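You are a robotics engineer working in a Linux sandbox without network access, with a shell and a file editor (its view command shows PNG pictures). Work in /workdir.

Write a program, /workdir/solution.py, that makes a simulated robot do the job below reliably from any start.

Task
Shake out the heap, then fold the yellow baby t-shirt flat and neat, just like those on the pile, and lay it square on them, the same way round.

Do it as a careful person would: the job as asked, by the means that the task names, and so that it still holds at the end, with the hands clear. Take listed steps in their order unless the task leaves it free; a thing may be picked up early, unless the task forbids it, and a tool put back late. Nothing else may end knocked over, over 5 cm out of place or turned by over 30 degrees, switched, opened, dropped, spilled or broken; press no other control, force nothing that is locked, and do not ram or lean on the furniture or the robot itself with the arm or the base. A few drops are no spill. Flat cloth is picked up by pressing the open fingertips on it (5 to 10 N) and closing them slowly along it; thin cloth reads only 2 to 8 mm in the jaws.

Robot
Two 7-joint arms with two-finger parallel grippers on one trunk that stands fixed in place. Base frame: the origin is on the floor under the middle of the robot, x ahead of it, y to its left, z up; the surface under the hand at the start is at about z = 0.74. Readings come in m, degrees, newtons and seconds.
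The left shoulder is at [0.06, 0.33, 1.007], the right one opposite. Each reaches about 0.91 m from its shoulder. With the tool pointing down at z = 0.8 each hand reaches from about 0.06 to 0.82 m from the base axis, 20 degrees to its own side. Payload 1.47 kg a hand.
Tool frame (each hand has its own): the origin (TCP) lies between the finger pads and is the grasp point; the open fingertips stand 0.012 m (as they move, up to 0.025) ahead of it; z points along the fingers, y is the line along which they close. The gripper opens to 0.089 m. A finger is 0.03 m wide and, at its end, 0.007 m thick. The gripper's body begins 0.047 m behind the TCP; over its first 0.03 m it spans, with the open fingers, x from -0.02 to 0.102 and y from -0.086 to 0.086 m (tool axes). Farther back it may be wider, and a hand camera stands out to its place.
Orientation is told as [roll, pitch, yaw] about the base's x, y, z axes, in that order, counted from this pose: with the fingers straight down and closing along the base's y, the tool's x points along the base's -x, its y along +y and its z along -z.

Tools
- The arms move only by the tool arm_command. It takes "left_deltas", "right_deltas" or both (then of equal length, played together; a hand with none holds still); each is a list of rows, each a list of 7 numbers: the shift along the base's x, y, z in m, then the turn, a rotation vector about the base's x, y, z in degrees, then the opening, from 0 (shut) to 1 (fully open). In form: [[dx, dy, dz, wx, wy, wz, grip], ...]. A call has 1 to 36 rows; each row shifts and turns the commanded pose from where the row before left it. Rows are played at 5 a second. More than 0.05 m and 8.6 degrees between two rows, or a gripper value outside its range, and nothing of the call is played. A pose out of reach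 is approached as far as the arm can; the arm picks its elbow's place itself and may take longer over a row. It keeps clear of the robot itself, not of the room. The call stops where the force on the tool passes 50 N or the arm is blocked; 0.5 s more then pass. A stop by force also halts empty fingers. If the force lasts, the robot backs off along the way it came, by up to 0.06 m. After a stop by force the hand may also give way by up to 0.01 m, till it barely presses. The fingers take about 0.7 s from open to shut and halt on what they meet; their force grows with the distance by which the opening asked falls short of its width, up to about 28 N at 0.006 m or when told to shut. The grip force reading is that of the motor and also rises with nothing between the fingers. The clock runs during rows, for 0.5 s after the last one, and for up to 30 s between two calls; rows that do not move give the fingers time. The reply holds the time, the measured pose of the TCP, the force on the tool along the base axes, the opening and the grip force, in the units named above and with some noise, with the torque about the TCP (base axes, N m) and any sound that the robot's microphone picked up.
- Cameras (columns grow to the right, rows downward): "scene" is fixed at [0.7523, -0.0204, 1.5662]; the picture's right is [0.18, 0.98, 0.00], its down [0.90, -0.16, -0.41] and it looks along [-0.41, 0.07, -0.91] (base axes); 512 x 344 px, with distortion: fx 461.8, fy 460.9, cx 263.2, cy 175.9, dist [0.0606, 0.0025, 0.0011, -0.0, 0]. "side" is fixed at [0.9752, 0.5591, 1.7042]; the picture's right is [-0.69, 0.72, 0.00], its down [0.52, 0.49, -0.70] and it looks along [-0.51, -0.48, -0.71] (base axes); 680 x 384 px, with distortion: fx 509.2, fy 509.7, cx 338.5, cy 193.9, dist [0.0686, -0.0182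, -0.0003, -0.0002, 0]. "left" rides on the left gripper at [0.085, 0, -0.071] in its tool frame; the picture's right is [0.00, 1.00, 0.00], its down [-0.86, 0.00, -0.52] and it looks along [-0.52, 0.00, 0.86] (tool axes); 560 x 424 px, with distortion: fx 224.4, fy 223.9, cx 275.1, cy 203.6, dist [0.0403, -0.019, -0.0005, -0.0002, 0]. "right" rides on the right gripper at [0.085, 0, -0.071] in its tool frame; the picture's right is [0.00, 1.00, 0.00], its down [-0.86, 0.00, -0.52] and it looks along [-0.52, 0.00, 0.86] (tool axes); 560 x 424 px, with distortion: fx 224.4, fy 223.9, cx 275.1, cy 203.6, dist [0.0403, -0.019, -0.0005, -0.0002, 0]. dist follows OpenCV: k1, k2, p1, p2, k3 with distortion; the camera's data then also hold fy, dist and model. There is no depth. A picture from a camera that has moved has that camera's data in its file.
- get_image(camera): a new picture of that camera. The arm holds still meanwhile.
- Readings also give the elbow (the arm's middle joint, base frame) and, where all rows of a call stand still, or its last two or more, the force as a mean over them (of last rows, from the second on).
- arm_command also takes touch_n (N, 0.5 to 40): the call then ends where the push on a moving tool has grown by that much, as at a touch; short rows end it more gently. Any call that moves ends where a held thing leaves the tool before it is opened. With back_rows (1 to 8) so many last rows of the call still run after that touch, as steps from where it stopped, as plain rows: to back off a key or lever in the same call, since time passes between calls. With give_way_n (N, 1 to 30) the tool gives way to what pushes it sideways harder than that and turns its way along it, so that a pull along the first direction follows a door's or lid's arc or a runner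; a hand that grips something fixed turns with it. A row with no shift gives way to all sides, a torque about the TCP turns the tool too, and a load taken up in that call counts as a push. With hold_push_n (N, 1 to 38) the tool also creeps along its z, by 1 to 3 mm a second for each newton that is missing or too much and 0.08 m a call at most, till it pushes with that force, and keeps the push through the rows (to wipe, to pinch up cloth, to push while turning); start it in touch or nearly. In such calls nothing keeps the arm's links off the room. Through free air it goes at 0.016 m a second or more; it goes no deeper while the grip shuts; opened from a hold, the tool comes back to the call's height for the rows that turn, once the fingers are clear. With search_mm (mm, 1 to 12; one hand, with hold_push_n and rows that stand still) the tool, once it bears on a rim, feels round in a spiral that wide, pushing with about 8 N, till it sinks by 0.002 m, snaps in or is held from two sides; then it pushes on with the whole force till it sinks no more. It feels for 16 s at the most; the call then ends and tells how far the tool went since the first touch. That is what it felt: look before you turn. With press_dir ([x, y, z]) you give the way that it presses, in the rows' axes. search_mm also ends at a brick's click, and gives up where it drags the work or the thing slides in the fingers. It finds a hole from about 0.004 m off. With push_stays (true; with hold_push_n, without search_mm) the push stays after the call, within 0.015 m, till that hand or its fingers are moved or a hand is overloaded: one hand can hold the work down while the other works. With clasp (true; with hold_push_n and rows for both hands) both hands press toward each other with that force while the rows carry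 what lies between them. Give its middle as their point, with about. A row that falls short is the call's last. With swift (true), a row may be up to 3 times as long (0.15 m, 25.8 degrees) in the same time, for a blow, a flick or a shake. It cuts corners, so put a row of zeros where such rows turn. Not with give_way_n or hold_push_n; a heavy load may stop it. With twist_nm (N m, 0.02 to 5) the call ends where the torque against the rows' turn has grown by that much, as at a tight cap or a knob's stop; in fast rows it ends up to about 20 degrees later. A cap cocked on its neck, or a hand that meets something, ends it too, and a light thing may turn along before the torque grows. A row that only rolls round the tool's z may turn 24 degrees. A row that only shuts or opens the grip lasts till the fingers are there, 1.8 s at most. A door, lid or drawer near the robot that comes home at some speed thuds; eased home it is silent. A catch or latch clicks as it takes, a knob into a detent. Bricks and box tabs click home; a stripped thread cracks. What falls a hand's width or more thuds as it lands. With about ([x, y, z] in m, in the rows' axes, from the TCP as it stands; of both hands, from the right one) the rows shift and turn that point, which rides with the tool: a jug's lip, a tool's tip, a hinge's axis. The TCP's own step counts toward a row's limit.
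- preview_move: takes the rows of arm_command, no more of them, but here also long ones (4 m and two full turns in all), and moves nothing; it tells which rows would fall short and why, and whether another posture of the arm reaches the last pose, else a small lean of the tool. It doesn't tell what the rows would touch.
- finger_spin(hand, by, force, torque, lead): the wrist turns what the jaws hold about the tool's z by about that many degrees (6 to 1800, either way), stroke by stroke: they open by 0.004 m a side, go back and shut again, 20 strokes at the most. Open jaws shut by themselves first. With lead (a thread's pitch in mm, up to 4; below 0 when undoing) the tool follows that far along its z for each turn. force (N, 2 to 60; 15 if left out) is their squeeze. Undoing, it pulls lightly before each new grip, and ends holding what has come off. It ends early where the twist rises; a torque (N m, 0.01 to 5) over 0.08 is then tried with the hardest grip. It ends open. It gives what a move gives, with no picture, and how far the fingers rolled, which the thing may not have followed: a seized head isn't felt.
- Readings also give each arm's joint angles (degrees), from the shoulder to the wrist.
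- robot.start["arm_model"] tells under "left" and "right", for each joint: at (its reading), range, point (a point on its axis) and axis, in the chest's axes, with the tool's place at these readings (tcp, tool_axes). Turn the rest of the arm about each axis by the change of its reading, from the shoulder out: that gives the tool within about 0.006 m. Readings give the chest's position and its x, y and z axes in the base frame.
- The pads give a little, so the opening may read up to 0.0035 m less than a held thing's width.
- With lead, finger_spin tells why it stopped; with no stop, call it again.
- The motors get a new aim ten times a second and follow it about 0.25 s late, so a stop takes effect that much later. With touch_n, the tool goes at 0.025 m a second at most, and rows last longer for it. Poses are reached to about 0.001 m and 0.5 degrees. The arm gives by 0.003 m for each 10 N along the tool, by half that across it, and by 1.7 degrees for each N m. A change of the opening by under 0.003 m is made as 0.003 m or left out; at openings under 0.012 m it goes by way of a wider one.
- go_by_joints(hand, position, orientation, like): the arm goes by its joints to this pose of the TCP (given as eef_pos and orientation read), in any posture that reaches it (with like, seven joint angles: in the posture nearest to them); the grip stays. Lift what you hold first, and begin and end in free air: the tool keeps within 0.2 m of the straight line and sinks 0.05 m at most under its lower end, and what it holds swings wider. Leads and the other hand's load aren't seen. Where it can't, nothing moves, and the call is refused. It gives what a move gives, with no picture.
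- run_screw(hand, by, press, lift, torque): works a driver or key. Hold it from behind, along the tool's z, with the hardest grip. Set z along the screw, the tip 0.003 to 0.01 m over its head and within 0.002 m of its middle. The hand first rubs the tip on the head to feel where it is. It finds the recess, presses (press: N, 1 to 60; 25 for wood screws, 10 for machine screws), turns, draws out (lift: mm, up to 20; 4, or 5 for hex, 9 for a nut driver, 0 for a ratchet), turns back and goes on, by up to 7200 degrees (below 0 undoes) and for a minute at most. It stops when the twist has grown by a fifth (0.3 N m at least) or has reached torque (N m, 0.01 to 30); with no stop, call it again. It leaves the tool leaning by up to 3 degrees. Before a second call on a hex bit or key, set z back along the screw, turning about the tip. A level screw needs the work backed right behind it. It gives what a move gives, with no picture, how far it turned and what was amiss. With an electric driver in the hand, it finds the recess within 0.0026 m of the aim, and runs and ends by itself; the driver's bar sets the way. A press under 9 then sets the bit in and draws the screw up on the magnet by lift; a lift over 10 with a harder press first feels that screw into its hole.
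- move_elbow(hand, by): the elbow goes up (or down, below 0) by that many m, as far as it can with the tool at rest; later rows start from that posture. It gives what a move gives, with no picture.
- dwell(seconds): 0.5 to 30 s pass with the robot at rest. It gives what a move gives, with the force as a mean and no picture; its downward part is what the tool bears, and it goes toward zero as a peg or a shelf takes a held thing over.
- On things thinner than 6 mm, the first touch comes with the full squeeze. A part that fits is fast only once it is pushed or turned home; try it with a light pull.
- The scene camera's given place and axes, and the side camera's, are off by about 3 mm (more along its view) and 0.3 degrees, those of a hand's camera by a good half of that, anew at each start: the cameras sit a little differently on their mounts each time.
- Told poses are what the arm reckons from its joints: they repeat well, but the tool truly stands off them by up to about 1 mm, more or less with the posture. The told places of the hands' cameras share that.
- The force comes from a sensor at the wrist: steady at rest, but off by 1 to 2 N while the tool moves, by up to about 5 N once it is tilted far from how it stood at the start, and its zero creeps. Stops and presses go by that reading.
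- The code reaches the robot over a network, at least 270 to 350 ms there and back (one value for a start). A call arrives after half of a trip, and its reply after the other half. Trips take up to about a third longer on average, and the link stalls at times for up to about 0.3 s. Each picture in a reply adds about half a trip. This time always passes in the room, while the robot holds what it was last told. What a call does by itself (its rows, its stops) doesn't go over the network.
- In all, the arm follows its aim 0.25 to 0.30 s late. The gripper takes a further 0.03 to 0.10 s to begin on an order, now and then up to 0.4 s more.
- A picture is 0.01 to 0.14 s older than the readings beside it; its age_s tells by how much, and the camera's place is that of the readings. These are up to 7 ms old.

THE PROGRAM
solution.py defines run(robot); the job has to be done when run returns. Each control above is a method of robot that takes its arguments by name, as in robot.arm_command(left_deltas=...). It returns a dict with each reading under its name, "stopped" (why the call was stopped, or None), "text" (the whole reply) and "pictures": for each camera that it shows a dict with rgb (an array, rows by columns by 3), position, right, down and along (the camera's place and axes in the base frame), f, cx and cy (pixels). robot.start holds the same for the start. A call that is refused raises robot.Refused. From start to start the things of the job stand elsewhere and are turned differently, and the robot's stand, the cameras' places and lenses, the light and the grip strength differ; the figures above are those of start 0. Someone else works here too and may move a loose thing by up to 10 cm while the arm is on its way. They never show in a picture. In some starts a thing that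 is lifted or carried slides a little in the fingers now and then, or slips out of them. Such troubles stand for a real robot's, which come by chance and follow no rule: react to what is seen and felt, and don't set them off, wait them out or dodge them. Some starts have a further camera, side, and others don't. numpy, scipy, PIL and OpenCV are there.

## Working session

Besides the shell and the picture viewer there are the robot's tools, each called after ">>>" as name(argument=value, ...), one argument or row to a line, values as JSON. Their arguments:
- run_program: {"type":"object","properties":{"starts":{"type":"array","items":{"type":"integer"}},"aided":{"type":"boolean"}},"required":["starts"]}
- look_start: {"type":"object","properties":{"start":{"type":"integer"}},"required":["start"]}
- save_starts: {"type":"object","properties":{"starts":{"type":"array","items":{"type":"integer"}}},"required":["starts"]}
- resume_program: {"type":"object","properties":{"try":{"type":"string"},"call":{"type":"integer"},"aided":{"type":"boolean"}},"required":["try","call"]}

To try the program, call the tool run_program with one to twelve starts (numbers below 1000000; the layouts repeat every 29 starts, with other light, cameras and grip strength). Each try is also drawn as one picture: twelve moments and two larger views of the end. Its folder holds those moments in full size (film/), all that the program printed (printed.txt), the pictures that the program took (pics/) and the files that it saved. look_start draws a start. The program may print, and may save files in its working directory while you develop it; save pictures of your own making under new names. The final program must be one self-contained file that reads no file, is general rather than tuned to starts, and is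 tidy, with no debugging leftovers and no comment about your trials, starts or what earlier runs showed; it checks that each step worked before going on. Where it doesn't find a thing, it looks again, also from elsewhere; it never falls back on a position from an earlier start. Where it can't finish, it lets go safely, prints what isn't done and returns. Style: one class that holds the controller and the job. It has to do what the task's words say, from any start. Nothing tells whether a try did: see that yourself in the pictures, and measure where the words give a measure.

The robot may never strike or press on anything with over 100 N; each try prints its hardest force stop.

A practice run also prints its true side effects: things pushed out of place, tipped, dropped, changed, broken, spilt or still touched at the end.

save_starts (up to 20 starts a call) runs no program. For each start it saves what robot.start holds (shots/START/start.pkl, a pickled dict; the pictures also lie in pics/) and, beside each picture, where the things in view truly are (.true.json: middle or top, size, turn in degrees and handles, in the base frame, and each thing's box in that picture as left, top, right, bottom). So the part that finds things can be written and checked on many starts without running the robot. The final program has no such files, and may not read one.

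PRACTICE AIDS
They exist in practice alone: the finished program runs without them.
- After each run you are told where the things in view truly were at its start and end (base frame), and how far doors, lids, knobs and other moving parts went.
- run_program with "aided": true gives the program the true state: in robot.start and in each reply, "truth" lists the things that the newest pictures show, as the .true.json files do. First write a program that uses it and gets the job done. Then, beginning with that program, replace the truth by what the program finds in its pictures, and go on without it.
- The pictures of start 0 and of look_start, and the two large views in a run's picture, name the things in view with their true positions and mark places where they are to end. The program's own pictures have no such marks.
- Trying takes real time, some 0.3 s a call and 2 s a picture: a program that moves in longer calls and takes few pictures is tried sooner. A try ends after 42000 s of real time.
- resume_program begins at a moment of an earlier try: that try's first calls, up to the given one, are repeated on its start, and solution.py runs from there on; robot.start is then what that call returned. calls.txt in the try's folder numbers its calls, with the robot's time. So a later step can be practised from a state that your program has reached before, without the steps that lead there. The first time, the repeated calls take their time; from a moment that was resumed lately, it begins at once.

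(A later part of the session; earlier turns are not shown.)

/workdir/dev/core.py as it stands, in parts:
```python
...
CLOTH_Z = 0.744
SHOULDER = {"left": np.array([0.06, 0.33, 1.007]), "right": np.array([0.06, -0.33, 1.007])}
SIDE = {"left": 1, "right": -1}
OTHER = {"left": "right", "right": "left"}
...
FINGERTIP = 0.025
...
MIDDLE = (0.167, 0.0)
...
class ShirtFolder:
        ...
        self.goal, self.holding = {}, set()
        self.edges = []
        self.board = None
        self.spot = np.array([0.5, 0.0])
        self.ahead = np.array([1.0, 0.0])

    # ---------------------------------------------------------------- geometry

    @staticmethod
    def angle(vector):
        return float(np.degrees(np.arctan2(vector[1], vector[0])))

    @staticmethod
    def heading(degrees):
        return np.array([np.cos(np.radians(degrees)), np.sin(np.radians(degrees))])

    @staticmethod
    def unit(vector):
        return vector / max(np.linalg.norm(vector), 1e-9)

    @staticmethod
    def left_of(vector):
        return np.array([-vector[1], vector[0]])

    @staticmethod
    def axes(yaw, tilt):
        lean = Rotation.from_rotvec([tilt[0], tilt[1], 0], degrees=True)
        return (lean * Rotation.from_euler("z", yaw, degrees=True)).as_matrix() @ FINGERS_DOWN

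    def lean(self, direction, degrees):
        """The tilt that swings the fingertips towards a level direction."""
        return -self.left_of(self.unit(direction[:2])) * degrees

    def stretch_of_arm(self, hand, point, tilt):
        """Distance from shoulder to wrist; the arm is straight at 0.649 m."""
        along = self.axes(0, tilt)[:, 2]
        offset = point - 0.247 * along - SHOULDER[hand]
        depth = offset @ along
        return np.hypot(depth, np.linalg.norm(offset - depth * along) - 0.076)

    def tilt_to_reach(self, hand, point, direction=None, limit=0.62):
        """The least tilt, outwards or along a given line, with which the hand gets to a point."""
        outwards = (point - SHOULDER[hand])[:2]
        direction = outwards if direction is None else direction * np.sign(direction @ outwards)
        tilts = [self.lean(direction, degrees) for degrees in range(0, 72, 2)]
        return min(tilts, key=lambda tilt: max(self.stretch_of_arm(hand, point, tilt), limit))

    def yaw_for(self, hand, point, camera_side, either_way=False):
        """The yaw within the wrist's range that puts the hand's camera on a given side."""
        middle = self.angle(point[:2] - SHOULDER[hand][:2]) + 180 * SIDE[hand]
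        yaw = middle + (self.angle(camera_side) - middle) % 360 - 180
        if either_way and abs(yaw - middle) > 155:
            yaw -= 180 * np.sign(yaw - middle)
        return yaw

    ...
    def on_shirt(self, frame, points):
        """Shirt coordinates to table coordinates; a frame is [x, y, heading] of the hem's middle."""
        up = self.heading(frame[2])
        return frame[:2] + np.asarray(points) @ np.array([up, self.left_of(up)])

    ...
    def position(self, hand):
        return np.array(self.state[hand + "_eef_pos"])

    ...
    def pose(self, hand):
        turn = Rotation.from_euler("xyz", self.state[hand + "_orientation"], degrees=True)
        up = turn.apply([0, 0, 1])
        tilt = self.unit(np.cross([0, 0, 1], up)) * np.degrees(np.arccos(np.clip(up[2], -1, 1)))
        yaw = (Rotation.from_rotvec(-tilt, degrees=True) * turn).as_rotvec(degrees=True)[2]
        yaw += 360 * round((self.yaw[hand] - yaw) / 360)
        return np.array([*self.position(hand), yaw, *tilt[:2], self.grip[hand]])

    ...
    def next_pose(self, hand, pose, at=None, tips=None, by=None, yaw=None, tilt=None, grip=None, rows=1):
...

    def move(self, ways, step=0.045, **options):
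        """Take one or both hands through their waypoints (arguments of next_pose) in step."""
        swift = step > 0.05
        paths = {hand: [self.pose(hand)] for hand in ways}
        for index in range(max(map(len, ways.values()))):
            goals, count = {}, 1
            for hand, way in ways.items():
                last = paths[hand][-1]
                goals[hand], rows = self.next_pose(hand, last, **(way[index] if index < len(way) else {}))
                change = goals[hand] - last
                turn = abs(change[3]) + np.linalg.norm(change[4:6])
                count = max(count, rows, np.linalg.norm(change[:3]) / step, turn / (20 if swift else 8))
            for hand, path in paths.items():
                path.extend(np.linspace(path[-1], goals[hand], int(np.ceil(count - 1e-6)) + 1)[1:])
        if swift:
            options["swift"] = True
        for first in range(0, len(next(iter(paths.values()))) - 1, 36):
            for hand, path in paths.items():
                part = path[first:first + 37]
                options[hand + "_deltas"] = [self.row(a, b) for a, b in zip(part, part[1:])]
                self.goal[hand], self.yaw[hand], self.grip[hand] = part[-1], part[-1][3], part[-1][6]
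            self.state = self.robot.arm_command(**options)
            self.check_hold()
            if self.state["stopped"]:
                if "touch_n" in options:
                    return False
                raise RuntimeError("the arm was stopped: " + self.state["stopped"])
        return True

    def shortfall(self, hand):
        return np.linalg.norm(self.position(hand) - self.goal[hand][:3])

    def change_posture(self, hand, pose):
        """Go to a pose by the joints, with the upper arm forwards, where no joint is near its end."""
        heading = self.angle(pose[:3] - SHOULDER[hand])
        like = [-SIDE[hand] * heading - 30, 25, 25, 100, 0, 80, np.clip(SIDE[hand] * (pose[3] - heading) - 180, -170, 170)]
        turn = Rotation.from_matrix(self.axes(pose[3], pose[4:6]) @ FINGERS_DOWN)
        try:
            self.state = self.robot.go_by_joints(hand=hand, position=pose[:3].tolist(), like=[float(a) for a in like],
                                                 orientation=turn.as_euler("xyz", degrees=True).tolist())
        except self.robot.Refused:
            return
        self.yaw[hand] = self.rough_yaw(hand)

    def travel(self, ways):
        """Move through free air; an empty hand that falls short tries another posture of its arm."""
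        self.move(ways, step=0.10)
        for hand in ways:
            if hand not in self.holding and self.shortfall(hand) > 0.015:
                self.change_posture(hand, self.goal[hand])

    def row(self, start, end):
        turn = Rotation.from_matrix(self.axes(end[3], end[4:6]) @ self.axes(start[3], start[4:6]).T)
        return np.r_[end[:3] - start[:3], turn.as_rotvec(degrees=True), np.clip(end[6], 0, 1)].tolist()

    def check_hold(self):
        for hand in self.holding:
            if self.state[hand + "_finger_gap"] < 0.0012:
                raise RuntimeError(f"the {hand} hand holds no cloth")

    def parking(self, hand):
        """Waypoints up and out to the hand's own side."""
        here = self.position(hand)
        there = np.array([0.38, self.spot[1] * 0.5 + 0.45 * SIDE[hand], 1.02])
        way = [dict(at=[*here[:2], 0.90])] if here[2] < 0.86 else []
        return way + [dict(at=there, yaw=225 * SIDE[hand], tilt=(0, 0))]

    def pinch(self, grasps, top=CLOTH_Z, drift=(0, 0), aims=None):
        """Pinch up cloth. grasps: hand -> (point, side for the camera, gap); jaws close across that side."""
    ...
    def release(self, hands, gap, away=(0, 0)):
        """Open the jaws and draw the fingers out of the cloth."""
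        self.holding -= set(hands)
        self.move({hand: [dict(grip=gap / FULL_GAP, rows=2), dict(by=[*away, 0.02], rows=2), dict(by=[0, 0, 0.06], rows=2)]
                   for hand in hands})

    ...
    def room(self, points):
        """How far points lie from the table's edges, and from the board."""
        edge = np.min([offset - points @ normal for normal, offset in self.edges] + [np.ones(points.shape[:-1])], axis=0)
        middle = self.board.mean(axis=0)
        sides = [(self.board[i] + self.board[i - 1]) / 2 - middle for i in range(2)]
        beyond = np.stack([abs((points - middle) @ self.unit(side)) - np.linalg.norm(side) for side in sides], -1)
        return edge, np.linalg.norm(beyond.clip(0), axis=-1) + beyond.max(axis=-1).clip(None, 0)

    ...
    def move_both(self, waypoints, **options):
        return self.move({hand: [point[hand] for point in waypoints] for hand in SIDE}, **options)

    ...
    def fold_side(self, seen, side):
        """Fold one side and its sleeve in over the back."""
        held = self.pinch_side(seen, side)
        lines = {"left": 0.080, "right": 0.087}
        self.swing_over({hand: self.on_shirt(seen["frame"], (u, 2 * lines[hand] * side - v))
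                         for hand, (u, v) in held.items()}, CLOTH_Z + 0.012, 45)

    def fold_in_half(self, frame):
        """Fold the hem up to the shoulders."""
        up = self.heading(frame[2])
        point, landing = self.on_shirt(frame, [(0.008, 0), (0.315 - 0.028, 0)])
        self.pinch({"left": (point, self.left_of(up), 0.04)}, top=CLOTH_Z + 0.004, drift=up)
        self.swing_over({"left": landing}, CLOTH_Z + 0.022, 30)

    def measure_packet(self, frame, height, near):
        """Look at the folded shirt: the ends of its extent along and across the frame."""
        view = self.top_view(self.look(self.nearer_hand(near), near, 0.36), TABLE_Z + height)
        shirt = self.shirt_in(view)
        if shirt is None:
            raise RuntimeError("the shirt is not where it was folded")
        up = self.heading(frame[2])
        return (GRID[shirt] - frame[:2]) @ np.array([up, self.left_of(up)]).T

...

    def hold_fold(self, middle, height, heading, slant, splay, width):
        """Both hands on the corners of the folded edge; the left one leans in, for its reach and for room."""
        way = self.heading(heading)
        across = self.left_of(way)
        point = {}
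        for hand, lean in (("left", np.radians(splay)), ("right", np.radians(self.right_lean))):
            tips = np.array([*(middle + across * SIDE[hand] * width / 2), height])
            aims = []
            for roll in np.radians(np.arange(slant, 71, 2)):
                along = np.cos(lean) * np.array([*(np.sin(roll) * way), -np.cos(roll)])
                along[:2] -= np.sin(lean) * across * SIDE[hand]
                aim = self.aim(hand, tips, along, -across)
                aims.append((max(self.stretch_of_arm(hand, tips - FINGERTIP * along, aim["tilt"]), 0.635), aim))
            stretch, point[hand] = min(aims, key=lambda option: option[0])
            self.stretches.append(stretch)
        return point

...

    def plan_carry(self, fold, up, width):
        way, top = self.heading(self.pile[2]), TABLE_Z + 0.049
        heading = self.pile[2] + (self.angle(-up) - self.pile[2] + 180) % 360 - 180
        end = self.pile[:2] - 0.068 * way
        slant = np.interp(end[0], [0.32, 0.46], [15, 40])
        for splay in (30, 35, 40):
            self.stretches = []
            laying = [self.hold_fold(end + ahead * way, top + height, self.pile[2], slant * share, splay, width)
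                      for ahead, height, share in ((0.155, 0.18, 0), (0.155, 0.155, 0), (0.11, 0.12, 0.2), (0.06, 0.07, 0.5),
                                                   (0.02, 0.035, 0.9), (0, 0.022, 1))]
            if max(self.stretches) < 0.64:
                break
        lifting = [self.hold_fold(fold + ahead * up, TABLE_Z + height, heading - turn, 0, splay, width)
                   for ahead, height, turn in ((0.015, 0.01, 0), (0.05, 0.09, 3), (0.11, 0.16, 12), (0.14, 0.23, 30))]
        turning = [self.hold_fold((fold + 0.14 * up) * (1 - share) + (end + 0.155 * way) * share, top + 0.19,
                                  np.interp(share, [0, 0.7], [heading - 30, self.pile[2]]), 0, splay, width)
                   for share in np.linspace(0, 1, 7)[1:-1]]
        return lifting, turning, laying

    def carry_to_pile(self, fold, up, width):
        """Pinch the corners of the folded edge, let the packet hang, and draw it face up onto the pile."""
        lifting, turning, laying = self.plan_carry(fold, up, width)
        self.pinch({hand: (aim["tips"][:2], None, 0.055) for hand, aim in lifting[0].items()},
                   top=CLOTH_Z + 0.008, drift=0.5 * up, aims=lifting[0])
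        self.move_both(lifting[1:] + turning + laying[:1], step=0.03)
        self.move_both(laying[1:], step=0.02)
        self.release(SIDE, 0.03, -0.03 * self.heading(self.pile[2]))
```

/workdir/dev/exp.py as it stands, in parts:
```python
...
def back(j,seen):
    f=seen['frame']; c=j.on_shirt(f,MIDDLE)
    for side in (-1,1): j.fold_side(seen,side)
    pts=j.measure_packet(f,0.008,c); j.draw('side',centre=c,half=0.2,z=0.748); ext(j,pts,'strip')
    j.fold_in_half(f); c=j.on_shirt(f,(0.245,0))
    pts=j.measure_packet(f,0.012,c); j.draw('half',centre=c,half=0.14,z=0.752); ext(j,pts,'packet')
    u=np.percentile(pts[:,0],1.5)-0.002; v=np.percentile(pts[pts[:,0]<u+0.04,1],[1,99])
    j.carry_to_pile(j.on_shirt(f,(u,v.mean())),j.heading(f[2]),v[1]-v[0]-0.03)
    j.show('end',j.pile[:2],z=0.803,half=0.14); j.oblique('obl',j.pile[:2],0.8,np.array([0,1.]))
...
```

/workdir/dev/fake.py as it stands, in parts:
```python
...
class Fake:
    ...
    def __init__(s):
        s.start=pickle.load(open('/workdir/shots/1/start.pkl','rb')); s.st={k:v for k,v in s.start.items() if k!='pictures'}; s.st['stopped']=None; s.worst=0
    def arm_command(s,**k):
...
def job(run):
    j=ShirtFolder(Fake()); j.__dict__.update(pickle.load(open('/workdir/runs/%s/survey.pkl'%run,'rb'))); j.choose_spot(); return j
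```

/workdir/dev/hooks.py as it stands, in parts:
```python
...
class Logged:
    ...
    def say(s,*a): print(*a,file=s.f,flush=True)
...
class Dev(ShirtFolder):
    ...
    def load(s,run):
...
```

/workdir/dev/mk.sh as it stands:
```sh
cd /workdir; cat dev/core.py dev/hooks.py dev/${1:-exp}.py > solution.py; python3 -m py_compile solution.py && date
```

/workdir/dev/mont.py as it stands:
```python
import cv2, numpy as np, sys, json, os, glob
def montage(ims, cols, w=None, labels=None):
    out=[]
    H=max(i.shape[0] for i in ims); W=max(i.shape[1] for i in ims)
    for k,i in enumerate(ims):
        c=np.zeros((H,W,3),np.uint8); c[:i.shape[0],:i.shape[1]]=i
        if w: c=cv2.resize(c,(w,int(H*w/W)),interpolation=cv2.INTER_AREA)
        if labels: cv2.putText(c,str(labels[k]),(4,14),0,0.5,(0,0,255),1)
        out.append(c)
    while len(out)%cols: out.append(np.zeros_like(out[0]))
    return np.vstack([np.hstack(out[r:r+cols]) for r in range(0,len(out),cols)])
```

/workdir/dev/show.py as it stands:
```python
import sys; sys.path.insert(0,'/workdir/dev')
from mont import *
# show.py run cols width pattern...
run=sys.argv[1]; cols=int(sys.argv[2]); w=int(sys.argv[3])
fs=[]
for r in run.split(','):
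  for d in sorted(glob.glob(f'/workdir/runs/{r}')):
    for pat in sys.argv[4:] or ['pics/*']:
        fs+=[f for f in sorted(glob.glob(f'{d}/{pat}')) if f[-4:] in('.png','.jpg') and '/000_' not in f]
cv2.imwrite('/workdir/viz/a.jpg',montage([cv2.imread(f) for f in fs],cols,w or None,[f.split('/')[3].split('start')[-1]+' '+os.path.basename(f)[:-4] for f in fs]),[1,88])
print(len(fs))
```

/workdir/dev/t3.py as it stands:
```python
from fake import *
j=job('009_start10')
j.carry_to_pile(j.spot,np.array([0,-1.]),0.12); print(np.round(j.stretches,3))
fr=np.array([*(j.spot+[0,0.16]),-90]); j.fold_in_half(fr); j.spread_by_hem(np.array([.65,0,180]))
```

View /workdir/viz/a.jpg

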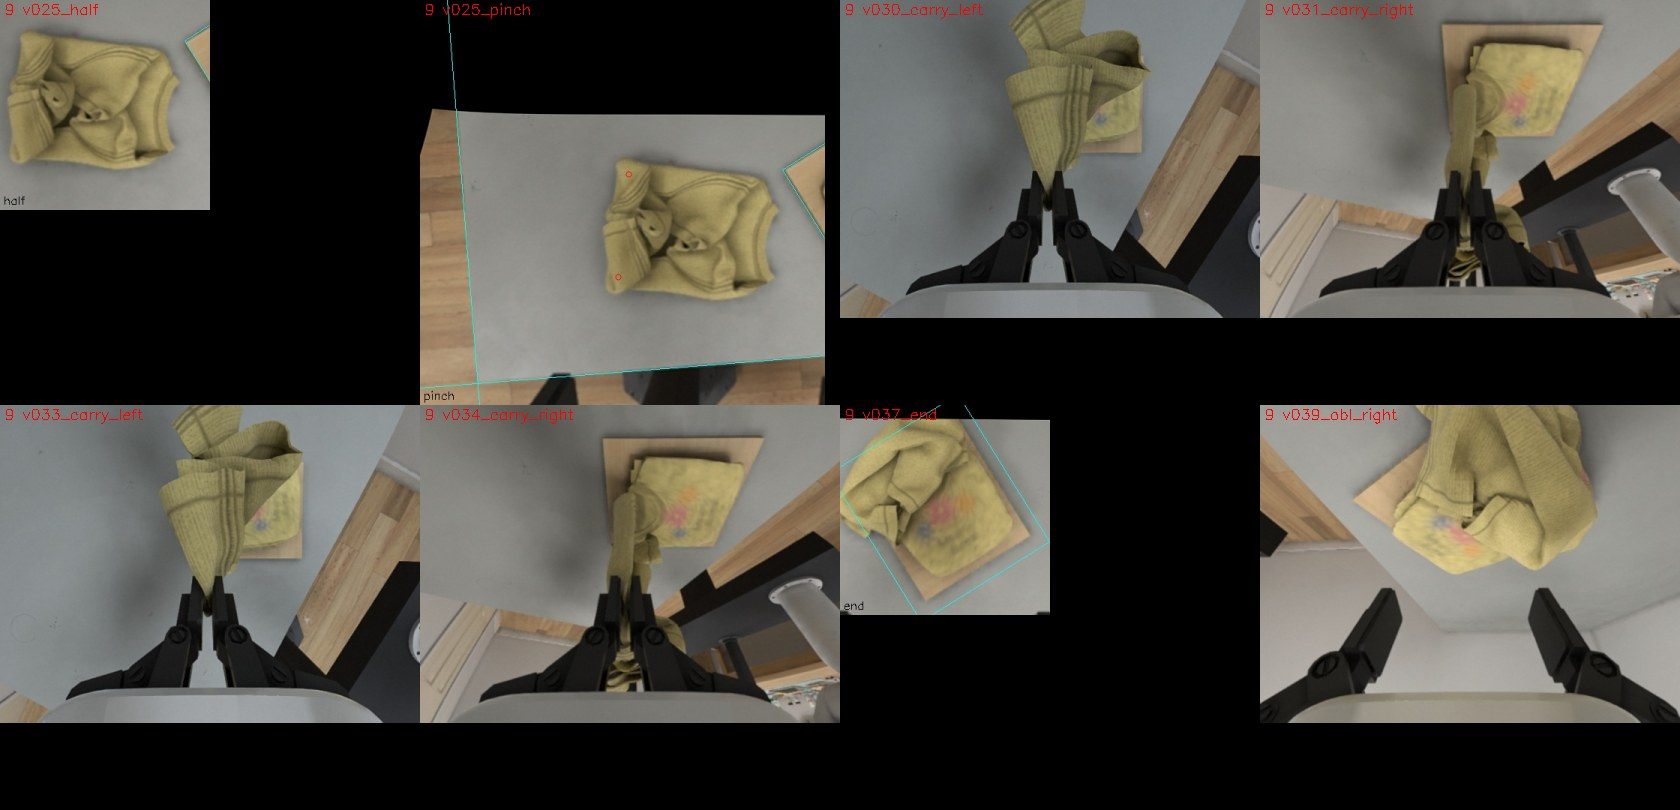

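```bash
cd /workdir; cat > dev/panto2.py <<'E'
def run(robot):
    j=Dev(robot)
    def tell(t): j.say('  J',t,*[(np.round(j.state[h+'_joint angles']).astype(int).tolist(),np.round(j.state[h+'_elbow'],2).tolist()) for h in SIDE],j.state['time'])
    try:
        j.load('009_start9'); tell('start')
        j.travel({h:j.parking(h) for h in SIDE}); tell('park')
        for h in SIDE: j.change_posture(h,j.pose(h))
        tell('posture')
        for k in range(2):
            for h in SIDE:
                j.travel({h:[dict(at=[0.45,0,1.02],yaw=180*SIDE[h],tilt=(0,-14))],OTHER[h]:j.parking(OTHER[h])}); tell('look '+h)
            j.travel({h:[dict(at=[0.38,0.11*SIDE[h],0.88],yaw=265 if h=='left' else -275,tilt=(0,0))] for h in SIDE}); tell('near')
            j.move({h:[dict(at=[0.52,0.11*SIDE[h],0.88],tilt=j.lean(np.array([-1,0.]),45))] for h in SIDE}); tell('swing')
            j.travel({h:[dict(at=[0.68,0.11*SIDE[h],0.88],tilt=(0,0))] for h in SIDE}); tell('far')
            j.move({h:[dict(at=[0.52,0.11*SIDE[h],0.88],tilt=j.lean(np.array([1,0.]),45))] for h in SIDE}); tell('swing')
            j.move({h:[dict(at=[0.48,0.15*SIDE[h],1.2],tilt='reach')] for h in SIDE}); tell('high')
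            j.travel({h:j.parking(h) for h in SIDE}); tell('park')
            j.move({h:[dict(rows=10)] for h in SIDE}); tell('still')
    except Exception as e:
        j.say(traceback.format_exc()); print('ERR',e)
E
sh dev/mk.sh panto2
```

```text
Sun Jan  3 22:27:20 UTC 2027
```

>>> run_program(
  starts=[9],
  aided=true,
)

```text
start 9: the program ran to its end; ended at 57 s after 21 calls; force stops 0; side effects: none; picture: runs/015_start9/film.png
truly, at the start (base frame, m): yellow baby t-shirt middle [0.559, 0.063, 0.762], its own corners (two of the hem, then the upper outer ends) [[0.536, 0.014, 0.742], [0.501, 0.072, 0.742], [0.527, 0.109, 0.741], [0.632, -0.01, 0.741]], the middle of its top edge [0.55, 0.092, 0.77], 28% lying open; folded baby t-shirt middle [0.553, -0.352, 0.779], turned -57.0 degrees; folded baby t-shirt middle [0.557, -0.341, 0.759], turned -59.0 degrees; display board middle [0.555, -0.345, 0.744], turned -58.0 degrees
truly, at the end (base frame, m): yellow baby t-shirt middle [0.559, 0.063, 0.762], its own corners (two of the hem, then the upper outer ends) [[0.536, 0.014, 0.742], [0.501, 0.072, 0.742], [0.527, 0.109, 0.741], [0.632, -0.01, 0.741]], the middle of its top edge [0.55, 0.092, 0.77], 28% lying open; folded baby t-shirt middle [0.553, -0.352, 0.779], turned -57.0 degrees; folded baby t-shirt middle [0.557, -0.341, 0.759], turned -59.0 degrees; display board middle [0.555, -0.345, 0.744], turned -58.0 degrees
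```

```bash
cd /workdir; grep -h '  J\|!\|Err' runs/015_start9/log.txt | cut -c1-240
```

```text
  J start ([71, -30, -42, 127, -20, 77, -143], [0.06, 0.45, 1.28]) ([67, -13, -37, 122, -8, 68, -147], [0.08, -0.36, 1.3]) 0.0
  J park ([5, -28, -23, 133, -11, 74, 33], [-0.04, 0.36, 1.29]) ([5, -29, -20, 134, -10, 74, 35], [-0.04, -0.36, 1.29]) 3.3
  J posture ([-23, -26, 0, 133, 0, 73, 22], [-0.01, 0.3, 1.29]) ([-18, -27, -1, 134, 0, 73, 26], [-0.02, -0.3, 1.29]) 6.5
  J look left ([0, -2, 43, 113, -9, 58, 48], [0.09, 0.29, 1.3]) ([-18, -27, -1, 134, 0, 73, 26], [-0.02, -0.3, 1.29]) 9.1
  J look right ([-22, -26, 0, 134, 0, 73, 23], [-0.02, 0.3, 1.29]) ([4, -2, 40, 113, -10, 59, 48], [0.09, -0.29, 1.3]) 11.8
  J near ([-16, -13, 50, 141, 14, 48, 108], [0.04, 0.28, 1.3]) ([-3, -10, 38, 141, 9, 48, 123], [0.05, -0.3, 1.3]) 14.7
  J swing ([0, 59, 39, 55, -10, 114, 119], [0.33, 0.3, 1.12]) ([3, 56, 30, 56, -4, 112, 125], [0.33, -0.29, 1.13]) 17.5
  J far ([-3, 48, 37, 70, -28, 71, 118], [0.31, 0.31, 1.17]) ([4, 45, 25, 70, -19, 69, 124], [0.3, -0.29, 1.18]) 19.8
  J swing ([112, 29, -78, 149, 9, -10, 120], [0.05, 0.17, 1.26]) ([111, 29, -76, 149, 15, -11, 125], [0.05, -0.17, 1.26]) 25.0
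  J high ([144, -4, -118, 76, -3, 102, 111], [0.12, 0.32, 1.3]) ([140, -4, -112, 76, -4, 102, 121], [0.12, -0.32, 1.3]) 28.5
  J park ([126, 30, -153, 133, 13, 74, 10], [0.02, 0.23, 1.28]) ([130, 31, -155, 134, 13, 75, 14], [0.01, -0.23, 1.28]) 31.2
  J still ([126, 30, -153, 133, 13, 74, 10], [0.02, 0.23, 1.28]) ([130, 31, -155, 134, 13, 75, 14], [0.01, -0.23, 1.28]) 34.0
  J look left ([131, 27, -99, 112, 22, 61, 25], [0.02, 0.2, 1.27]) ([130, 31, -155, 134, 13, 75, 14], [0.01, -0.23, 1.28]) 36.6
  J look right ([127, 29, -155, 133, 13, 74, 11], [0.02, 0.24, 1.29]) ([132, 23, -98, 113, 16, 60, 29], [0.03, -0.22, 1.28]) 38.7
  J near ([131, 42, -103, 137, 46, 64, 84], [-0.02, 0.16, 1.23]) ([132, 42, -104, 138, 46, 63, 94], [-0.03, -0.16, 1.23]) 40.8
  J swing ([40, 62, -49, 54, 45, 124, 89], [0.29, 0.18, 1.12]) ([40, 62, -48, 52, 45, 125, 99], [0.3, -0.18, 1.11]) 43.7
  J far ([52, 58, -60, 67, 49, 80, 83], [0.26, 0.15, 1.14]) ([52, 58, -60, 68, 49, 80, 92], [0.26, -0.15, 1.14]) 45.3
  J swing ([101, 26, -56, 137, 81, -13, 54], [0.07, 0.17, 1.26]) ([95, 22, -50, 138, 80, -17, 63], [0.09, -0.18, 1.26]) 47.8
  J high ([95, 23, -96, 74, 24, 107, 91], [0.1, 0.22, 1.28]) ([97, 20, -95, 75, 20, 105, 103], [0.1, -0.23, 1.28]) 51.0
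  J park ([124, 29, -152, 132, 13, 75, 10], [0.02, 0.23, 1.29]) ([130, 30, -155, 133, 12, 75, 14], [0.01, -0.23, 1.28]) 53.6
  J still ([124, 29, -152, 132, 13, 75, 10], [0.02, 0.23, 1.28]) ([130, 30, -155, 133, 12, 75, 14], [0.01, -0.23, 1.28]) 57.3
```

```bash
cd /workdir; python3 - <<'E'
s=open('dev/core.py').read()
s=s.replace('''with the upper arm forwards, where no joint is near its end."""''','''into the posture where no joint is near its end."""''')
s=s.replace('''like = [-SIDE[hand] * heading - 30, 25, 25, 100, 0, 80,''','''like = [-SIDE[hand] * heading, 0, 0, 110, 0, 80,''')
s=s.replace('''        """Move through free air; an empty hand that falls short tries another posture of its arm."""
        self.move(ways, step=0.10)
        for hand in ways:
            if hand not in self.holding and self.shortfall(hand) > 0.015:
''','''        """Move through free air; an empty arm that falls short, or has wound up its shoulder, changes its posture."""
        self.move(ways, step=0.10)
        for hand in ways:
            wound_up = abs(self.state[hand + "_joint angles"][2]) > 70 and self.position(hand)[2] > 0.95
            if hand not in self.holding and (wound_up or self.shortfall(hand) > 0.015):
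''')
open('dev/core.py','w').write(s)
e=open('dev/exp.py').read()
e=e.replace("    for side in (-1,1): j.fold_side(seen,side)\n","    j.fold_side(seen,-1); j.measure_packet(f,0.008,c); j.fold_side(seen,1)\n")
open('dev/exp.py','w').write(e)
E
sh dev/mk.sh
```

```text
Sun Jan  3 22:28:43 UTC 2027
```

>>> resume_program(
  try="009_start9",
  call=77,
  aided=true,
)

```text
start 9: the program ran to its end; ended at 325 s after 46 calls; force stops 0; side effects: none; picture: runs/016_start9/film.png
truly, at the start (base frame, m): yellow baby t-shirt middle [0.559, 0.063, 0.762], its own corners (two of the hem, then the upper outer ends) [[0.536, 0.014, 0.742], [0.501, 0.072, 0.742], [0.527, 0.109, 0.741], [0.632, -0.01, 0.741]], the middle of its top edge [0.55, 0.092, 0.77], 28% lying open; folded baby t-shirt middle [0.553, -0.352, 0.779], turned -57.0 degrees; folded baby t-shirt middle [0.557, -0.341, 0.759], turned -59.0 degrees; display board middle [0.555, -0.345, 0.744], turned -58.0 degrees
truly, at the end (base frame, m): yellow baby t-shirt middle [0.546, -0.343, 0.803], its own corners (two of the hem, then the upper outer ends) [[0.511, -0.287, 0.793], [0.59, -0.402, 0.791], [0.612, -0.337, 0.79], [0.574, -0.315, 0.794]], the middle of its top edge [0.624, -0.27, 0.771], 36% lying open; folded baby t-shirt middle [0.553, -0.352, 0.779], turned -57.0 degrees; folded baby t-shirt middle [0.557, -0.341, 0.759], turned -59.0 degrees; display board middle [0.555, -0.345, 0.744], turned -58.0 degrees
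```

```bash
cd /workdir; grep -n 'posture\|!\|widths\|pic\|carry\|half' runs/016_start9/log.txt | cut -c1-230; python3 dev/show.py 016_start9 4 420 'v*side*' 'v*half*' 'v*carry*' 'v*end*' 'v*obl*'
```

```text
2:[2] pic left {'own_corners': [[0.418, 0.162, 0.742], [0.658, 0.134, 0.747], [0.711, -0.119, 0.749], [0.32, -0.068, 0.747]], 'neck': [0.506, -0.175, 0.742], 'lies_open': 0.93, 'top_z': 0.766}
4:[4] pic right {'own_corners': [[0.418, 0.162, 0.742], [0.658, 0.134, 0.747], [0.711, -0.119, 0.749], [0.32, -0.068, 0.747]], 'neck': [0.506, -0.175, 0.742], 'lies_open': 0.93, 'top_z': 0.766}
6:[6] pic right {'own_corners': [[0.418, 0.162, 0.742], [0.658, 0.134, 0.747], [0.711, -0.119, 0.749], [0.32, -0.068, 0.747]], 'neck': [0.506, -0.175, 0.742], 'lies_open': 0.93, 'top_z': 0.766}
15:[13] pic right {'own_corners': [[0.492, 0.154, 0.752], [0.657, 0.136, 0.747], [0.711, -0.119, 0.749], [0.536, -0.088, 0.765]], 'neck': [0.509, -0.176, 0.742], 'lies_open': 0.74, 'top_z': 0.77}
23:[20] look/look/travel/change_posture w314 t265.5 L [0.38, 0.46, 1.02] [0, 0, -135] F[-0.5, -0.6, 0.5] g0.0248 j[125, 30, 10] R [0.456, -0.011, 1.011] [0, 14, 180] F[0.2, 0.0, 0.2] g0.0888 j[49, -2, 48]
24:[21] look/look/travel/change_posture w317 t270.0 L [0.38, 0.459, 1.02] [0, 0, -135] F[-0.4, -0.1, 0.4] g0.0248 j[-22, -26, 23] R [0.456, -0.011, 1.011] [0, 14, 180] F[-0.1, -0.1, 0.3] g0.0888 j[49, -2, 48]
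25:[22] pic right {'own_corners': [[0.49, 0.154, 0.752], [0.583, 0.147, 0.755], [0.499, -0.1, 0.759], [0.534, -0.089, 0.757]], 'neck': [0.506, -0.176, 0.742], 'lies_open': 0.56, 'top_z': 0.767}
26:    strip u -0.002 0.333 widths [(0.02, -0.078, 0.077), (0.11, -0.077, 0.084), (0.2, -0.076, 0.085), (0.29, -0.076, 0.085)]
29:[24] fold_in_half/pinch/pinch w323 t274.8 L [0.537, 0.148, 0.776] [0, 0, 174] F[-0.3, -0.4, 0.6] g0.0404 j[3, 26, 25] R [0.381, -0.44, 1.021] [0, 0, 135] F[0.1, 0.0, 0.1] g0.0888 j[22, -34, 43]
30:[25] fold_in_half/pinch/pinch w373 t282.0 L [0.537, 0.133, 0.767] [0, 0, 174] F[-1.9, 0.3, 7.2] g0.0044 j[5, 28, 27] R [0.381, -0.44, 1.021] [0, 0, 135] F[0.1, 0.3, 0.1] g0.0888 j[22, -34, 43]
31:[26] back/fold_in_half/swing_over w400 t286.2 L [0.506, -0.139, 0.786] [-20, 0, 174] F[-0.2, -0.3, 0.2] g0.0040 j[46, 65, 54] R [0.381, -0.44, 1.021] [0, 0, 135] F[0.1, 0.0, 0.0] g0.0888 j[22, -34, 43]
32:[27] fold_in_half/swing_over/release w413 t288.7 L [0.504, -0.157, 0.827] [-20, 0, 175] F[0.0, 0.1, 0.5] g0.0252 j[52, 73, 48] R [0.381, -0.44, 1.021] [0, 0, 135] F[0.2, 0.1, -0.1] g0.0888 j[22, -34, 43]
33:    ! left hand out of reach, approached as far as the arm can: row 5 (row 5: the arm is stretched; short by 0.01 m and 0.0 degrees)
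35:    ! left hand out of reach, approached as far as the arm can: row 2 (row 2: the arm is stretched; short by 0.018 m and 0.0 degrees)
36:    ! right hand out of reach, approached as far as the arm can: row 2 (row 2: the arm would meet the other arm; short by 0.066 m and 9.0 degrees)
37:[29] look/look/travel/change_posture w419 t294.2 L [0.38, 0.46, 1.02] [0, 0, -135] F[-0.2, -0.1, 0.3] g0.0252 j[-22, -26, 23] R [0.401, -0.33, 1.016] [-2, 4, 149] F[0.2, 0.0, 0.2] g0.0888 j[30, -34, 44]
38:[30] pic right {'own_corners': [[0.472, -0.105, 0.749], [0.547, -0.132, 0.782], [0.499, -0.099, 0.758], [0.535, -0.09, 0.755]], 'neck': [0.506, -0.176, 0.742], 'lies_open': 0.31, 'top_z': 0.799}
39:    packet u 0.124 0.34 widths [(0.14, -0.07, 0.089), (0.2, -0.073, 0.092), (0.25, -0.076, 0.089), (0.3, -0.073, 0.086)]
42:[32] carry_to_pile/pinch/pinch w427 t299.0 L [0.455, 0.011, 0.783] [0, 30, 175] F[-0.2, -0.4, 0.8] g0.0552 j[-88, -28, 62] R [0.604, -0.004, 0.782] [0, -12, 174] F[0.1, 0.1, 0.0] g0.0548 j[36, 54, 27]
43:[33] carry_to_pile/pinch/pinch w463 t303.4 L [0.461, -0.001, 0.772] [0, 30, 175] F[-1.6, 0.6, 7.1] g0.0036 j[-92, -31, 62] R [0.601, -0.014, 0.771] [0, -12, 175] F[0.5, 0.0, 6.6] g0.0024 j[35, 52, 25]
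44:[34] carry_to_pile w510 t309.7 L [0.583, -0.236, 0.987] [0, 30, 122] F[0.1, -0.4, 0.1] g0.0036 j[-118, -45, -28] R [0.66, -0.363, 0.988] [0, -12, 122] F[0.3, 0.0, 0.0] g0.0020 j[9, 36, 43]
45:[35] pic left {'own_corners': [[0.572, -0.256, 0.874], [0.609, -0.382, 0.846], [0.613, -0.327, 0.819], [0.603, -0.3, 0.841]], 'neck': [0.627, -0.27, 0.781], 'lies_open': 0.16, 'top_z': 0.986}
46:[36] pic right {'own_corners': [[0.572, -0.256, 0.874], [0.609, -0.382, 0.845], [0.614, -0.327, 0.819], [0.603, -0.3, 0.841]], 'neck': [0.628, -0.27, 0.781], 'lies_open': 0.16, 'top_z': 0.986}
47:[37] carry_to_pile w574 t314.5 L [0.44, -0.327, 0.828] [-44, 22, 101] F[0.0, -0.5, 0.3] g0.0036 j[-77, -73, 2] R [0.517, -0.454, 0.83] [-41, -9, 129] F[0.4, 0.0, 0.3] g0.0020 j[-4, 14, -27]
48:[38] pic left {'own_corners': [[0.51, -0.288, 0.794], [0.59, -0.402, 0.791], [0.612, -0.337, 0.79], [0.574, -0.315, 0.796]], 'neck': [0.623, -0.271, 0.773], 'lies_open': 0.36, 'top_z': 0.84}
49:[39] pic right {'own_corners': [[0.51, -0.288, 0.794], [0.59, -0.402, 0.791], [0.612, -0.337, 0.79], [0.574, -0.315, 0.796]], 'neck': [0.623, -0.271, 0.773], 'lies_open': 0.36, 'top_z': 0.84}
50:[40] back/carry_to_pile/release w609 t317.9 L [0.415, -0.342, 0.906] [-44, 22, 101] F[0.2, -0.5, -0.4] g0.0296 j[-75, -67, 1] R [0.491, -0.47, 0.91] [-40, -9, 130] F[0.5, 0.4, 0.1] g0.0304 j[-4, 0, -15]
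52:[42] pic right {'own_corners': [[0.511, -0.287, 0.793], [0.59, -0.402, 0.791], [0.612, -0.337, 0.79], [0.574, -0.315, 0.794]], 'neck': [0.624, -0.27, 0.771], 'lies_open': 0.36, 'top_z': 0.841}
54:[44] pic right {'own_corners': [[0.511, -0.287, 0.793], [0.59, -0.402, 0.791], [0.612, -0.337, 0.79], [0.574, -0.315, 0.794]], 'neck': [0.624, -0.27, 0.771], 'lies_open': 0.36, 'top_z': 0.841}
8
```

View /workdir/viz/a.jpg

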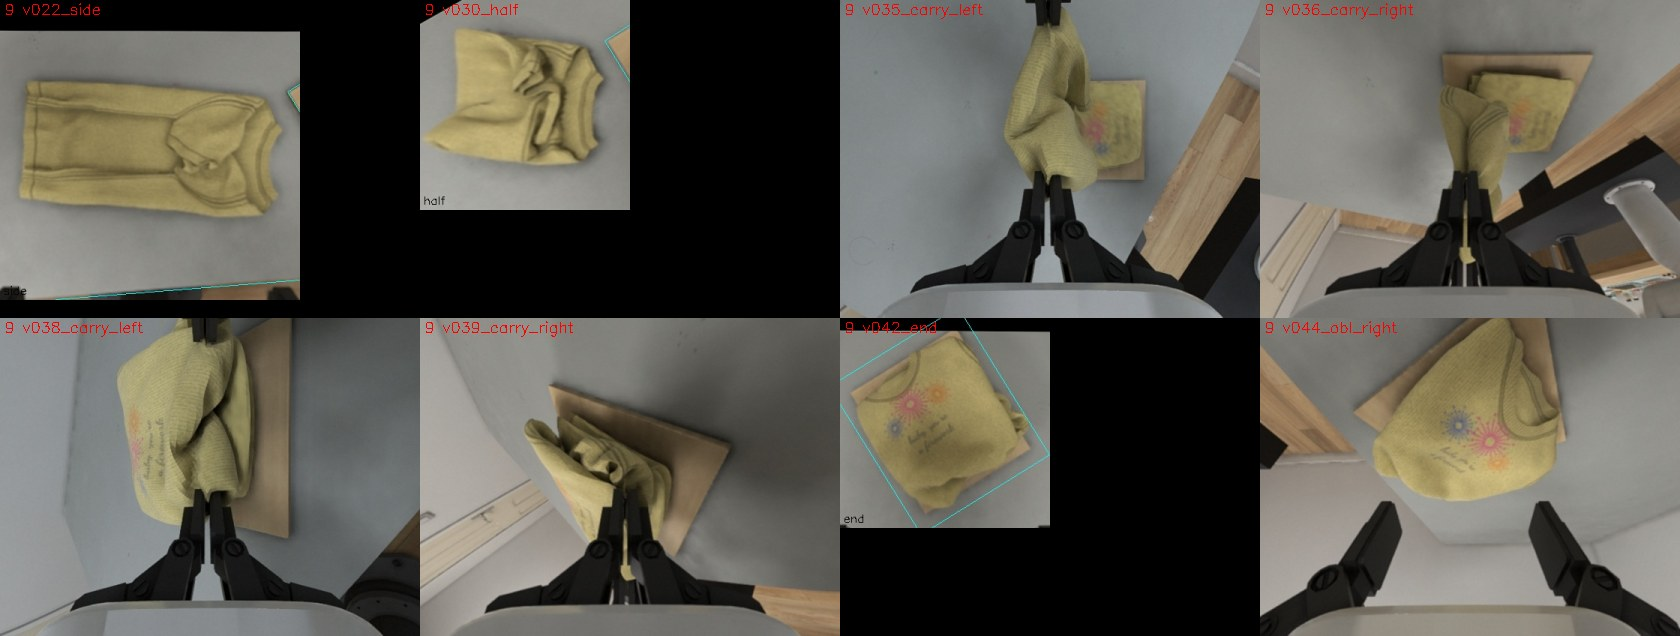

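```bash
cd /workdir; python3 - <<'E'
s=open('dev/core.py').read()
a=s.index('    def move(self, ways'); b=s.index('    def shortfall(self')
s=s[:a]+'''    @staticmethod
    def steps(start, end, step, rows=1):
        """The poses of the hands after each of the rows that take them from start to end."""
        change = end - start
        turn = (abs(change[:, 3]) + np.linalg.norm(change[:, 4:6], axis=1)).max()
        count = max(rows, np.linalg.norm(change[:, :3], axis=1).max() / step, turn / (20 if step > 0.05 else 8))
        return list(np.linspace(start, end, int(np.ceil(count - 1e-6)) + 1)[1:])

    def move(self, ways, step=0.045, **options):
        """Take one or both hands through their waypoints (arguments of next_pose) in step."""
        path = [np.array([self.pose(hand) for hand in ways])]
        for index in range(max(map(len, ways.values()))):
            goals, rows = zip(*[self.next_pose(hand, last, **(way[index] if index < len(way) else {}))
                                for (hand, way), last in zip(ways.items(), path[-1])])
            path += self.steps(path[-1], np.array(goals), step, max(rows))
        self.goal.update(zip(ways, path[-1]))
        if step > 0.05:
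            options["swift"] = True
        while len(path) > 1:
            part = np.array(path[:37])
            for hand, poses in zip(ways, part.swapaxes(0, 1)):
                options[hand + "_deltas"] = [self.row(a, b) for a, b in zip(poses, poses[1:])]
            self.state = self.robot.arm_command(**options)
            fell_short, reached = "out of reach" in self.state["text"], len(part) - 1
            if fell_short or self.state["stopped"]:
                reached -= np.linalg.norm(part[::-1, :, :3] - [self.position(hand) for hand in ways], axis=2).sum(axis=1).argmin()
            for hand, pose in zip(ways, part[reached]):
                self.yaw[hand], self.grip[hand] = pose[3], pose[6]
            self.check_hold()
            if self.state["stopped"]:
                if "touch_n" in options:
                    return
                raise RuntimeError("the arm was stopped: " + self.state["stopped"])
            path = path[reached + 3 * fell_short:]
            if fell_short and path:
                here = np.array([self.pose(hand) for hand in ways])
                path[:1] = [here] + self.steps(here, path[0], step)

'''+s[b:]
s=s.replace('''        for hand in ways:
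            wound_up =''','''        for hand in sorted(ways, key=lambda hand: -SIDE[hand] * (self.goal[hand][1] - self.spot[1])):
            wound_up =''')
s=s.replace('''dict(by=[0, 0, 0.06], rows=2)]
                   for hand in hands})''','''
                          dict(by=[0, 0, 0.02]), dict(by=[0, 0, 0.05], tilt="reach")] for hand in hands})''').replace("rows=2), \n","rows=2),\n")
a=s.index('    def fold_in_half(self'); b=s.index('    def measure_packet(self')
s=s[:a]+'''    def fold_in_half(self, frame):
        """Fold the hem up to the shoulders."""
        up, heading = self.heading(frame[2]), frame[2] + 180
        start, landing = self.on_shirt(frame, [(0.004, 0), (0.318 - 0.018, 0)])
        self.pinch_edge(self.hold_edge(start, CLOTH_Z, heading, 0, 30, 0.125), CLOTH_Z + 0.004, 0.04, up)
        start = start + 0.014 * up
        arc = [self.hold_edge(start + (landing - start) * (1 - np.cos(np.pi * share)) / 2,
                              CLOTH_Z + 0.018 * share + 0.11 * np.sin(np.pi * share), heading, 35 * share, 30, 0.125)
               for share in np.linspace(0, 1, 9)[1:]]
        self.move_both(arc, step=0.03)
        self.release(SIDE, 0.025, 0.015 * up)

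'''+s[b:]
a=s.index('    def hold_fold(self'); b=s.index('    def plan_carry(self')
s=s[:a]+'''    def hold_edge(self, middle, height, heading, slant, splay, width):
        """Both hands on the corners of a short edge, their fingers slanted towards the heading as nearly
        as they reach; they lean apart, the left one most, for its reach and for room."""
        way = self.heading(heading)
        across = self.left_of(way)
        point = {}
        for hand, lean in (("left", np.radians(splay)), ("right", np.radians(12))):
            tips = np.array([*(middle + across * SIDE[hand] * width / 2), height])
            aims = []
            for roll in np.radians(sorted(range(0, 71, 2), key=lambda roll: abs(roll - slant))):
                along = np.cos(lean) * np.array([*(np.sin(roll) * way), -np.cos(roll)])
                along[:2] -= np.sin(lean) * across * SIDE[hand]
                aim = self.aim(hand, tips, along, -across)
                aims.append((max(self.stretch_of_arm(hand, tips - FINGERTIP * along, aim["tilt"]), 0.635), aim))
                if aims[-1][0] == 0.635:
                    break
            point[hand] = min(aims, key=lambda option: option[0])[1]
        return point

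    def within_reach(self, point):
        return all(self.stretch_of_arm(hand, aim["tips"] - FINGERTIP * self.axes(0, aim["tilt"])[:, 2], aim["tilt"]) < 0.64
                   for hand, aim in point.items())

    def pinch_edge(self, point, top, gap, inwards):
        self.pinch({hand: (aim["tips"][:2], None, gap) for hand, aim in point.items()}, top, inwards, point)

'''+s[b:]
s=s.replace('hold_fold','hold_edge').replace('            self.stretches = []\n','').replace('if max(self.stretches) < 0.64:','if all(map(self.within_reach, laying)):')
s=s.replace('''        self.pinch({hand: (aim["tips"][:2], None, 0.055) for hand, aim in lifting[0].items()},
                   top=CLOTH_Z + 0.008, drift=0.5 * up, aims=lifting[0])
''','''        self.pinch_edge(lifting[0], CLOTH_Z + 0.008, 0.05, 0.5 * up)
''')
open('dev/core.py','w').write(s)
f=open('dev/fake.py').read().replace("s.st['stopped']=None;","s.st['stopped']=None; s.st['text']='';")
open('dev/fake.py','w').write(f)
t=open('dev/t3.py').read().replace('; print(np.round(j.stretches,3))','')
open('dev/t3.py','w').write(t)
E
grep -n -A5 'def release' dev/core.py; sh dev/mk.sh; cd dev; python3 t3.py | head -12
```

```text
258:    def release(self, hands, gap, away=(0, 0)):
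259-        """Open the jaws and draw the fingers out of the cloth."""
260-        self.holding -= set(hands)
261-        self.move({hand: [dict(grip=gap / FULL_GAP, rows=2), dict(by=[*away, 0.02], rows=2),
262-                          dict(by=[0, 0, 0.02]), dict(by=[0, 0, 0.05], tilt="reach")] for hand in hands})
263-
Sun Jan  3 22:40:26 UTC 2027
l [ 0.452 -0.005  0.836] [   0.   40. -180.] r [ 0.654 -0.008  0.85 ] [  -2.  -12. -180.] 11
l [ 0.497 -0.005  0.782] [   0.   40. -180.] r [ 0.64  -0.006  0.782] [  -2.  -12. -180.] 3
l [ 0.497 -0.014  0.782] [   0.   40. -180.] r [ 0.64  -0.015  0.782] [  -2.  -12. -180.] 8
l [ 0.695 -0.298  0.979] [-70.  16.  34.] r [ 0.668 -0.438  0.995] [ -0. -12.  72.] 36
l [ 0.698 -0.307  0.976] [-74.  13.  34.] r [ 0.672 -0.447  0.993] [ -0. -12.  72.] 1
l [ 0.556 -0.26   0.826] [-48.  29.  44.] r [ 0.509 -0.394  0.83 ] [-41.  -9.  80.] 16
l [ 0.528 -0.251  0.916] [-15.   5.  56.] r [ 0.481 -0.384  0.92 ] [-0.  0. 76.] 11
l [0.463 0.166 0.84 ] [ -0.  30. 180.] r [0.657 0.1   0.827] [ -45.   -9. -172.] 8
l [0.498 0.166 0.779] [ -0.  30. 180.] r [0.642 0.148 0.778] [ -45.   -9. -172.] 3
l [0.498 0.152 0.779] [ -0.  30. 180.] r [0.642 0.134 0.778] [ -45.   -9. -172.] 8
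l [ 0.499 -0.142  0.78 ] [-38.  24. 162.] r [ 0.642 -0.144  0.782] [ -35.  -10. -173.] 16
l [ 0.499 -0.157  0.87 ] [ -0.   0. 171.] r [ 0.642 -0.159  0.872] [   0.    0. -176.] 11
```

```bash
cd /workdir/dev; cat > t7.py <<'E'
from fake import *
for n in (0,1,2,3,5,9,10,11,12,13,19,22):
    j=job('009_start%d'%n); h=j.angle(j.ahead)-95; f=np.array([*(j.spot-j.heading(h)*MIDDLE[0]),h])
    d=lambda hand,p:np.linalg.norm(j.on_shirt(f,p)-SHOULDER[hand][:2]).round(3)
    print(n,j.spot.round(2),round(j.angle(j.ahead)),j.pile.round(2),'Rfar hem',d('right',(0,.062)),'Lnear land',d('left',(.3,-.062)),'| Rnear hem',d('right',(0,-.062)),'Lfar land',d('left',(.3,.062)))
E
python3 t7.py; cat > panto2.py <<'E'
def run(robot):
    j=Dev(robot)
    try:
        j.load('009_start9')
        j.travel({h:j.parking(h) for h in SIDE})
        for h in SIDE: j.change_posture(h,j.pose(h))
        def aim(h,tips,lean,cam):
            a=np.radians(lean); return j.aim(h,np.array(tips),np.array([np.sin(a),0,-np.cos(a)]),np.array([cam,0.]))
        for y in (0.14,-0.1):
          for lc,rc in ((1,1),(-1,1)):
            for rl in (-12,0,15):
                j.travel({'left':[aim('left',[0.36,y,0.86],45,lc)],'right':[aim('right',[0.57,y,0.86],rl,rc)]})
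                for ll in (0,15,30,45,55):
                    out=None
                    ways={'left':[aim('left',[0.36,y,0.86],ll,lc)]+[aim('left',[0.57-w,y,0.86],ll,lc) for w in np.arange(0.2,0.03,-0.01)]}
                    p=[j.pose('left')]
                    for w in ways['left']: p.append(j.next_pose('left',p[-1],**w)[0])
                    r=robot.preview_move(left_deltas=[j.row(a,b) for a,b in zip(p,p[1:])])
                    j.say('P',y,lc,rl,ll,round(j.shortfall('right'),3),r['text'][:150].replace('\n',' '))
    except Exception as e:
        j.say(traceback.format_exc()); print('ERR',e)
E
sh mk.sh panto2
```

```text
0 [0.56 0.03] 4 [ 0.55 -0.28  1.95] Rfar hem 0.777 Lnear land 0.614 | Rnear hem 0.692 Lfar land 0.709
1 [0.52 0.05] 0 [ 0.42 -0.29 16.93] Rfar hem 0.761 Lnear land 0.563 | Rnear hem 0.687 Lfar land 0.66
2 [0.56 0.04] -6 [  0.46  -0.31 -32.01] Rfar hem 0.786 Lnear land 0.581 | Rnear hem 0.717 Lfar land 0.688
3 [0.52 0.06] 4 [ 0.46 -0.29 24.73] Rfar hem 0.76 Lnear land 0.565 | Rnear hem 0.683 Lfar land 0.659
5 [ 0.55 -0.03] 0 [ 0.51 -0.43  1.91] Rfar hem 0.734 Lnear land 0.64 | Rnear hem 0.65 Lfar land 0.733
9 [0.56 0.02] 4 [ 0.55 -0.35 31.81] Rfar hem 0.76 Lnear land 0.62 | Rnear hem 0.675 Lfar land 0.712
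10 [0.57 0.01] 5 [  0.61  -0.36 -18.05] Rfar hem 0.768 Lnear land 0.64 | Rnear hem 0.679 Lfar land 0.733
11 [0.55 0.21] 6 [ 0.52 -0.13  4.27] Rfar hem 0.896 Lnear land 0.494 | Rnear hem 0.824 Lfar land 0.603
12 [ 0.53 -0.12] 4 [ 0.48 -0.48 -8.4 ] Rfar hem 0.652 Lnear land 0.714 | Rnear hem 0.555 Lfar land 0.792
13 [ 0.58 -0.01] -2 [ 0.54 -0.33  5.71] Rfar hem 0.771 Lnear land 0.646 | Rnear hem 0.689 Lfar land 0.745
19 [0.56 0.07] 5 [ 0.56 -0.24  6.58] Rfar hem 0.8 Lnear land 0.591 | Rnear hem 0.718 Lfar land 0.688
22 [0.52 0.12] 1 [ 0.39 -0.26 29.56] Rfar hem 0.814 Lnear land 0.511 | Rnear hem 0.746 Lfar land 0.615
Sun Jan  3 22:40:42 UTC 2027
```

>>> run_program(
  starts=[9],
  aided=true,
)

```text
start 9: the program ran to its end; ended at 52 s after 76 calls; force stops 0; side effects: none; picture: runs/017_start9/film.png
truly, at the start (base frame, m): yellow baby t-shirt middle [0.559, 0.063, 0.762], its own corners (two of the hem, then the upper outer ends) [[0.536, 0.014, 0.742], [0.501, 0.072, 0.742], [0.527, 0.109, 0.741], [0.632, -0.01, 0.741]], the middle of its top edge [0.55, 0.092, 0.77], 28% lying open; folded baby t-shirt middle [0.553, -0.352, 0.779], turned -57.0 degrees; folded baby t-shirt middle [0.557, -0.341, 0.759], turned -59.0 degrees; display board middle [0.555, -0.345, 0.744], turned -58.0 degrees
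truly, at the end (base frame, m): yellow baby t-shirt middle [0.559, 0.063, 0.762], its own corners (two of the hem, then the upper outer ends) [[0.536, 0.014, 0.742], [0.501, 0.072, 0.742], [0.527, 0.109, 0.741], [0.632, -0.01, 0.741]], the middle of its top edge [0.55, 0.092, 0.77], 28% lying open; folded baby t-shirt middle [0.553, -0.352, 0.779], turned -57.0 degrees; folded baby t-shirt middle [0.557, -0.341, 0.759], turned -59.0 degrees; display board middle [0.555, -0.345, 0.744], turned -58.0 degrees
```

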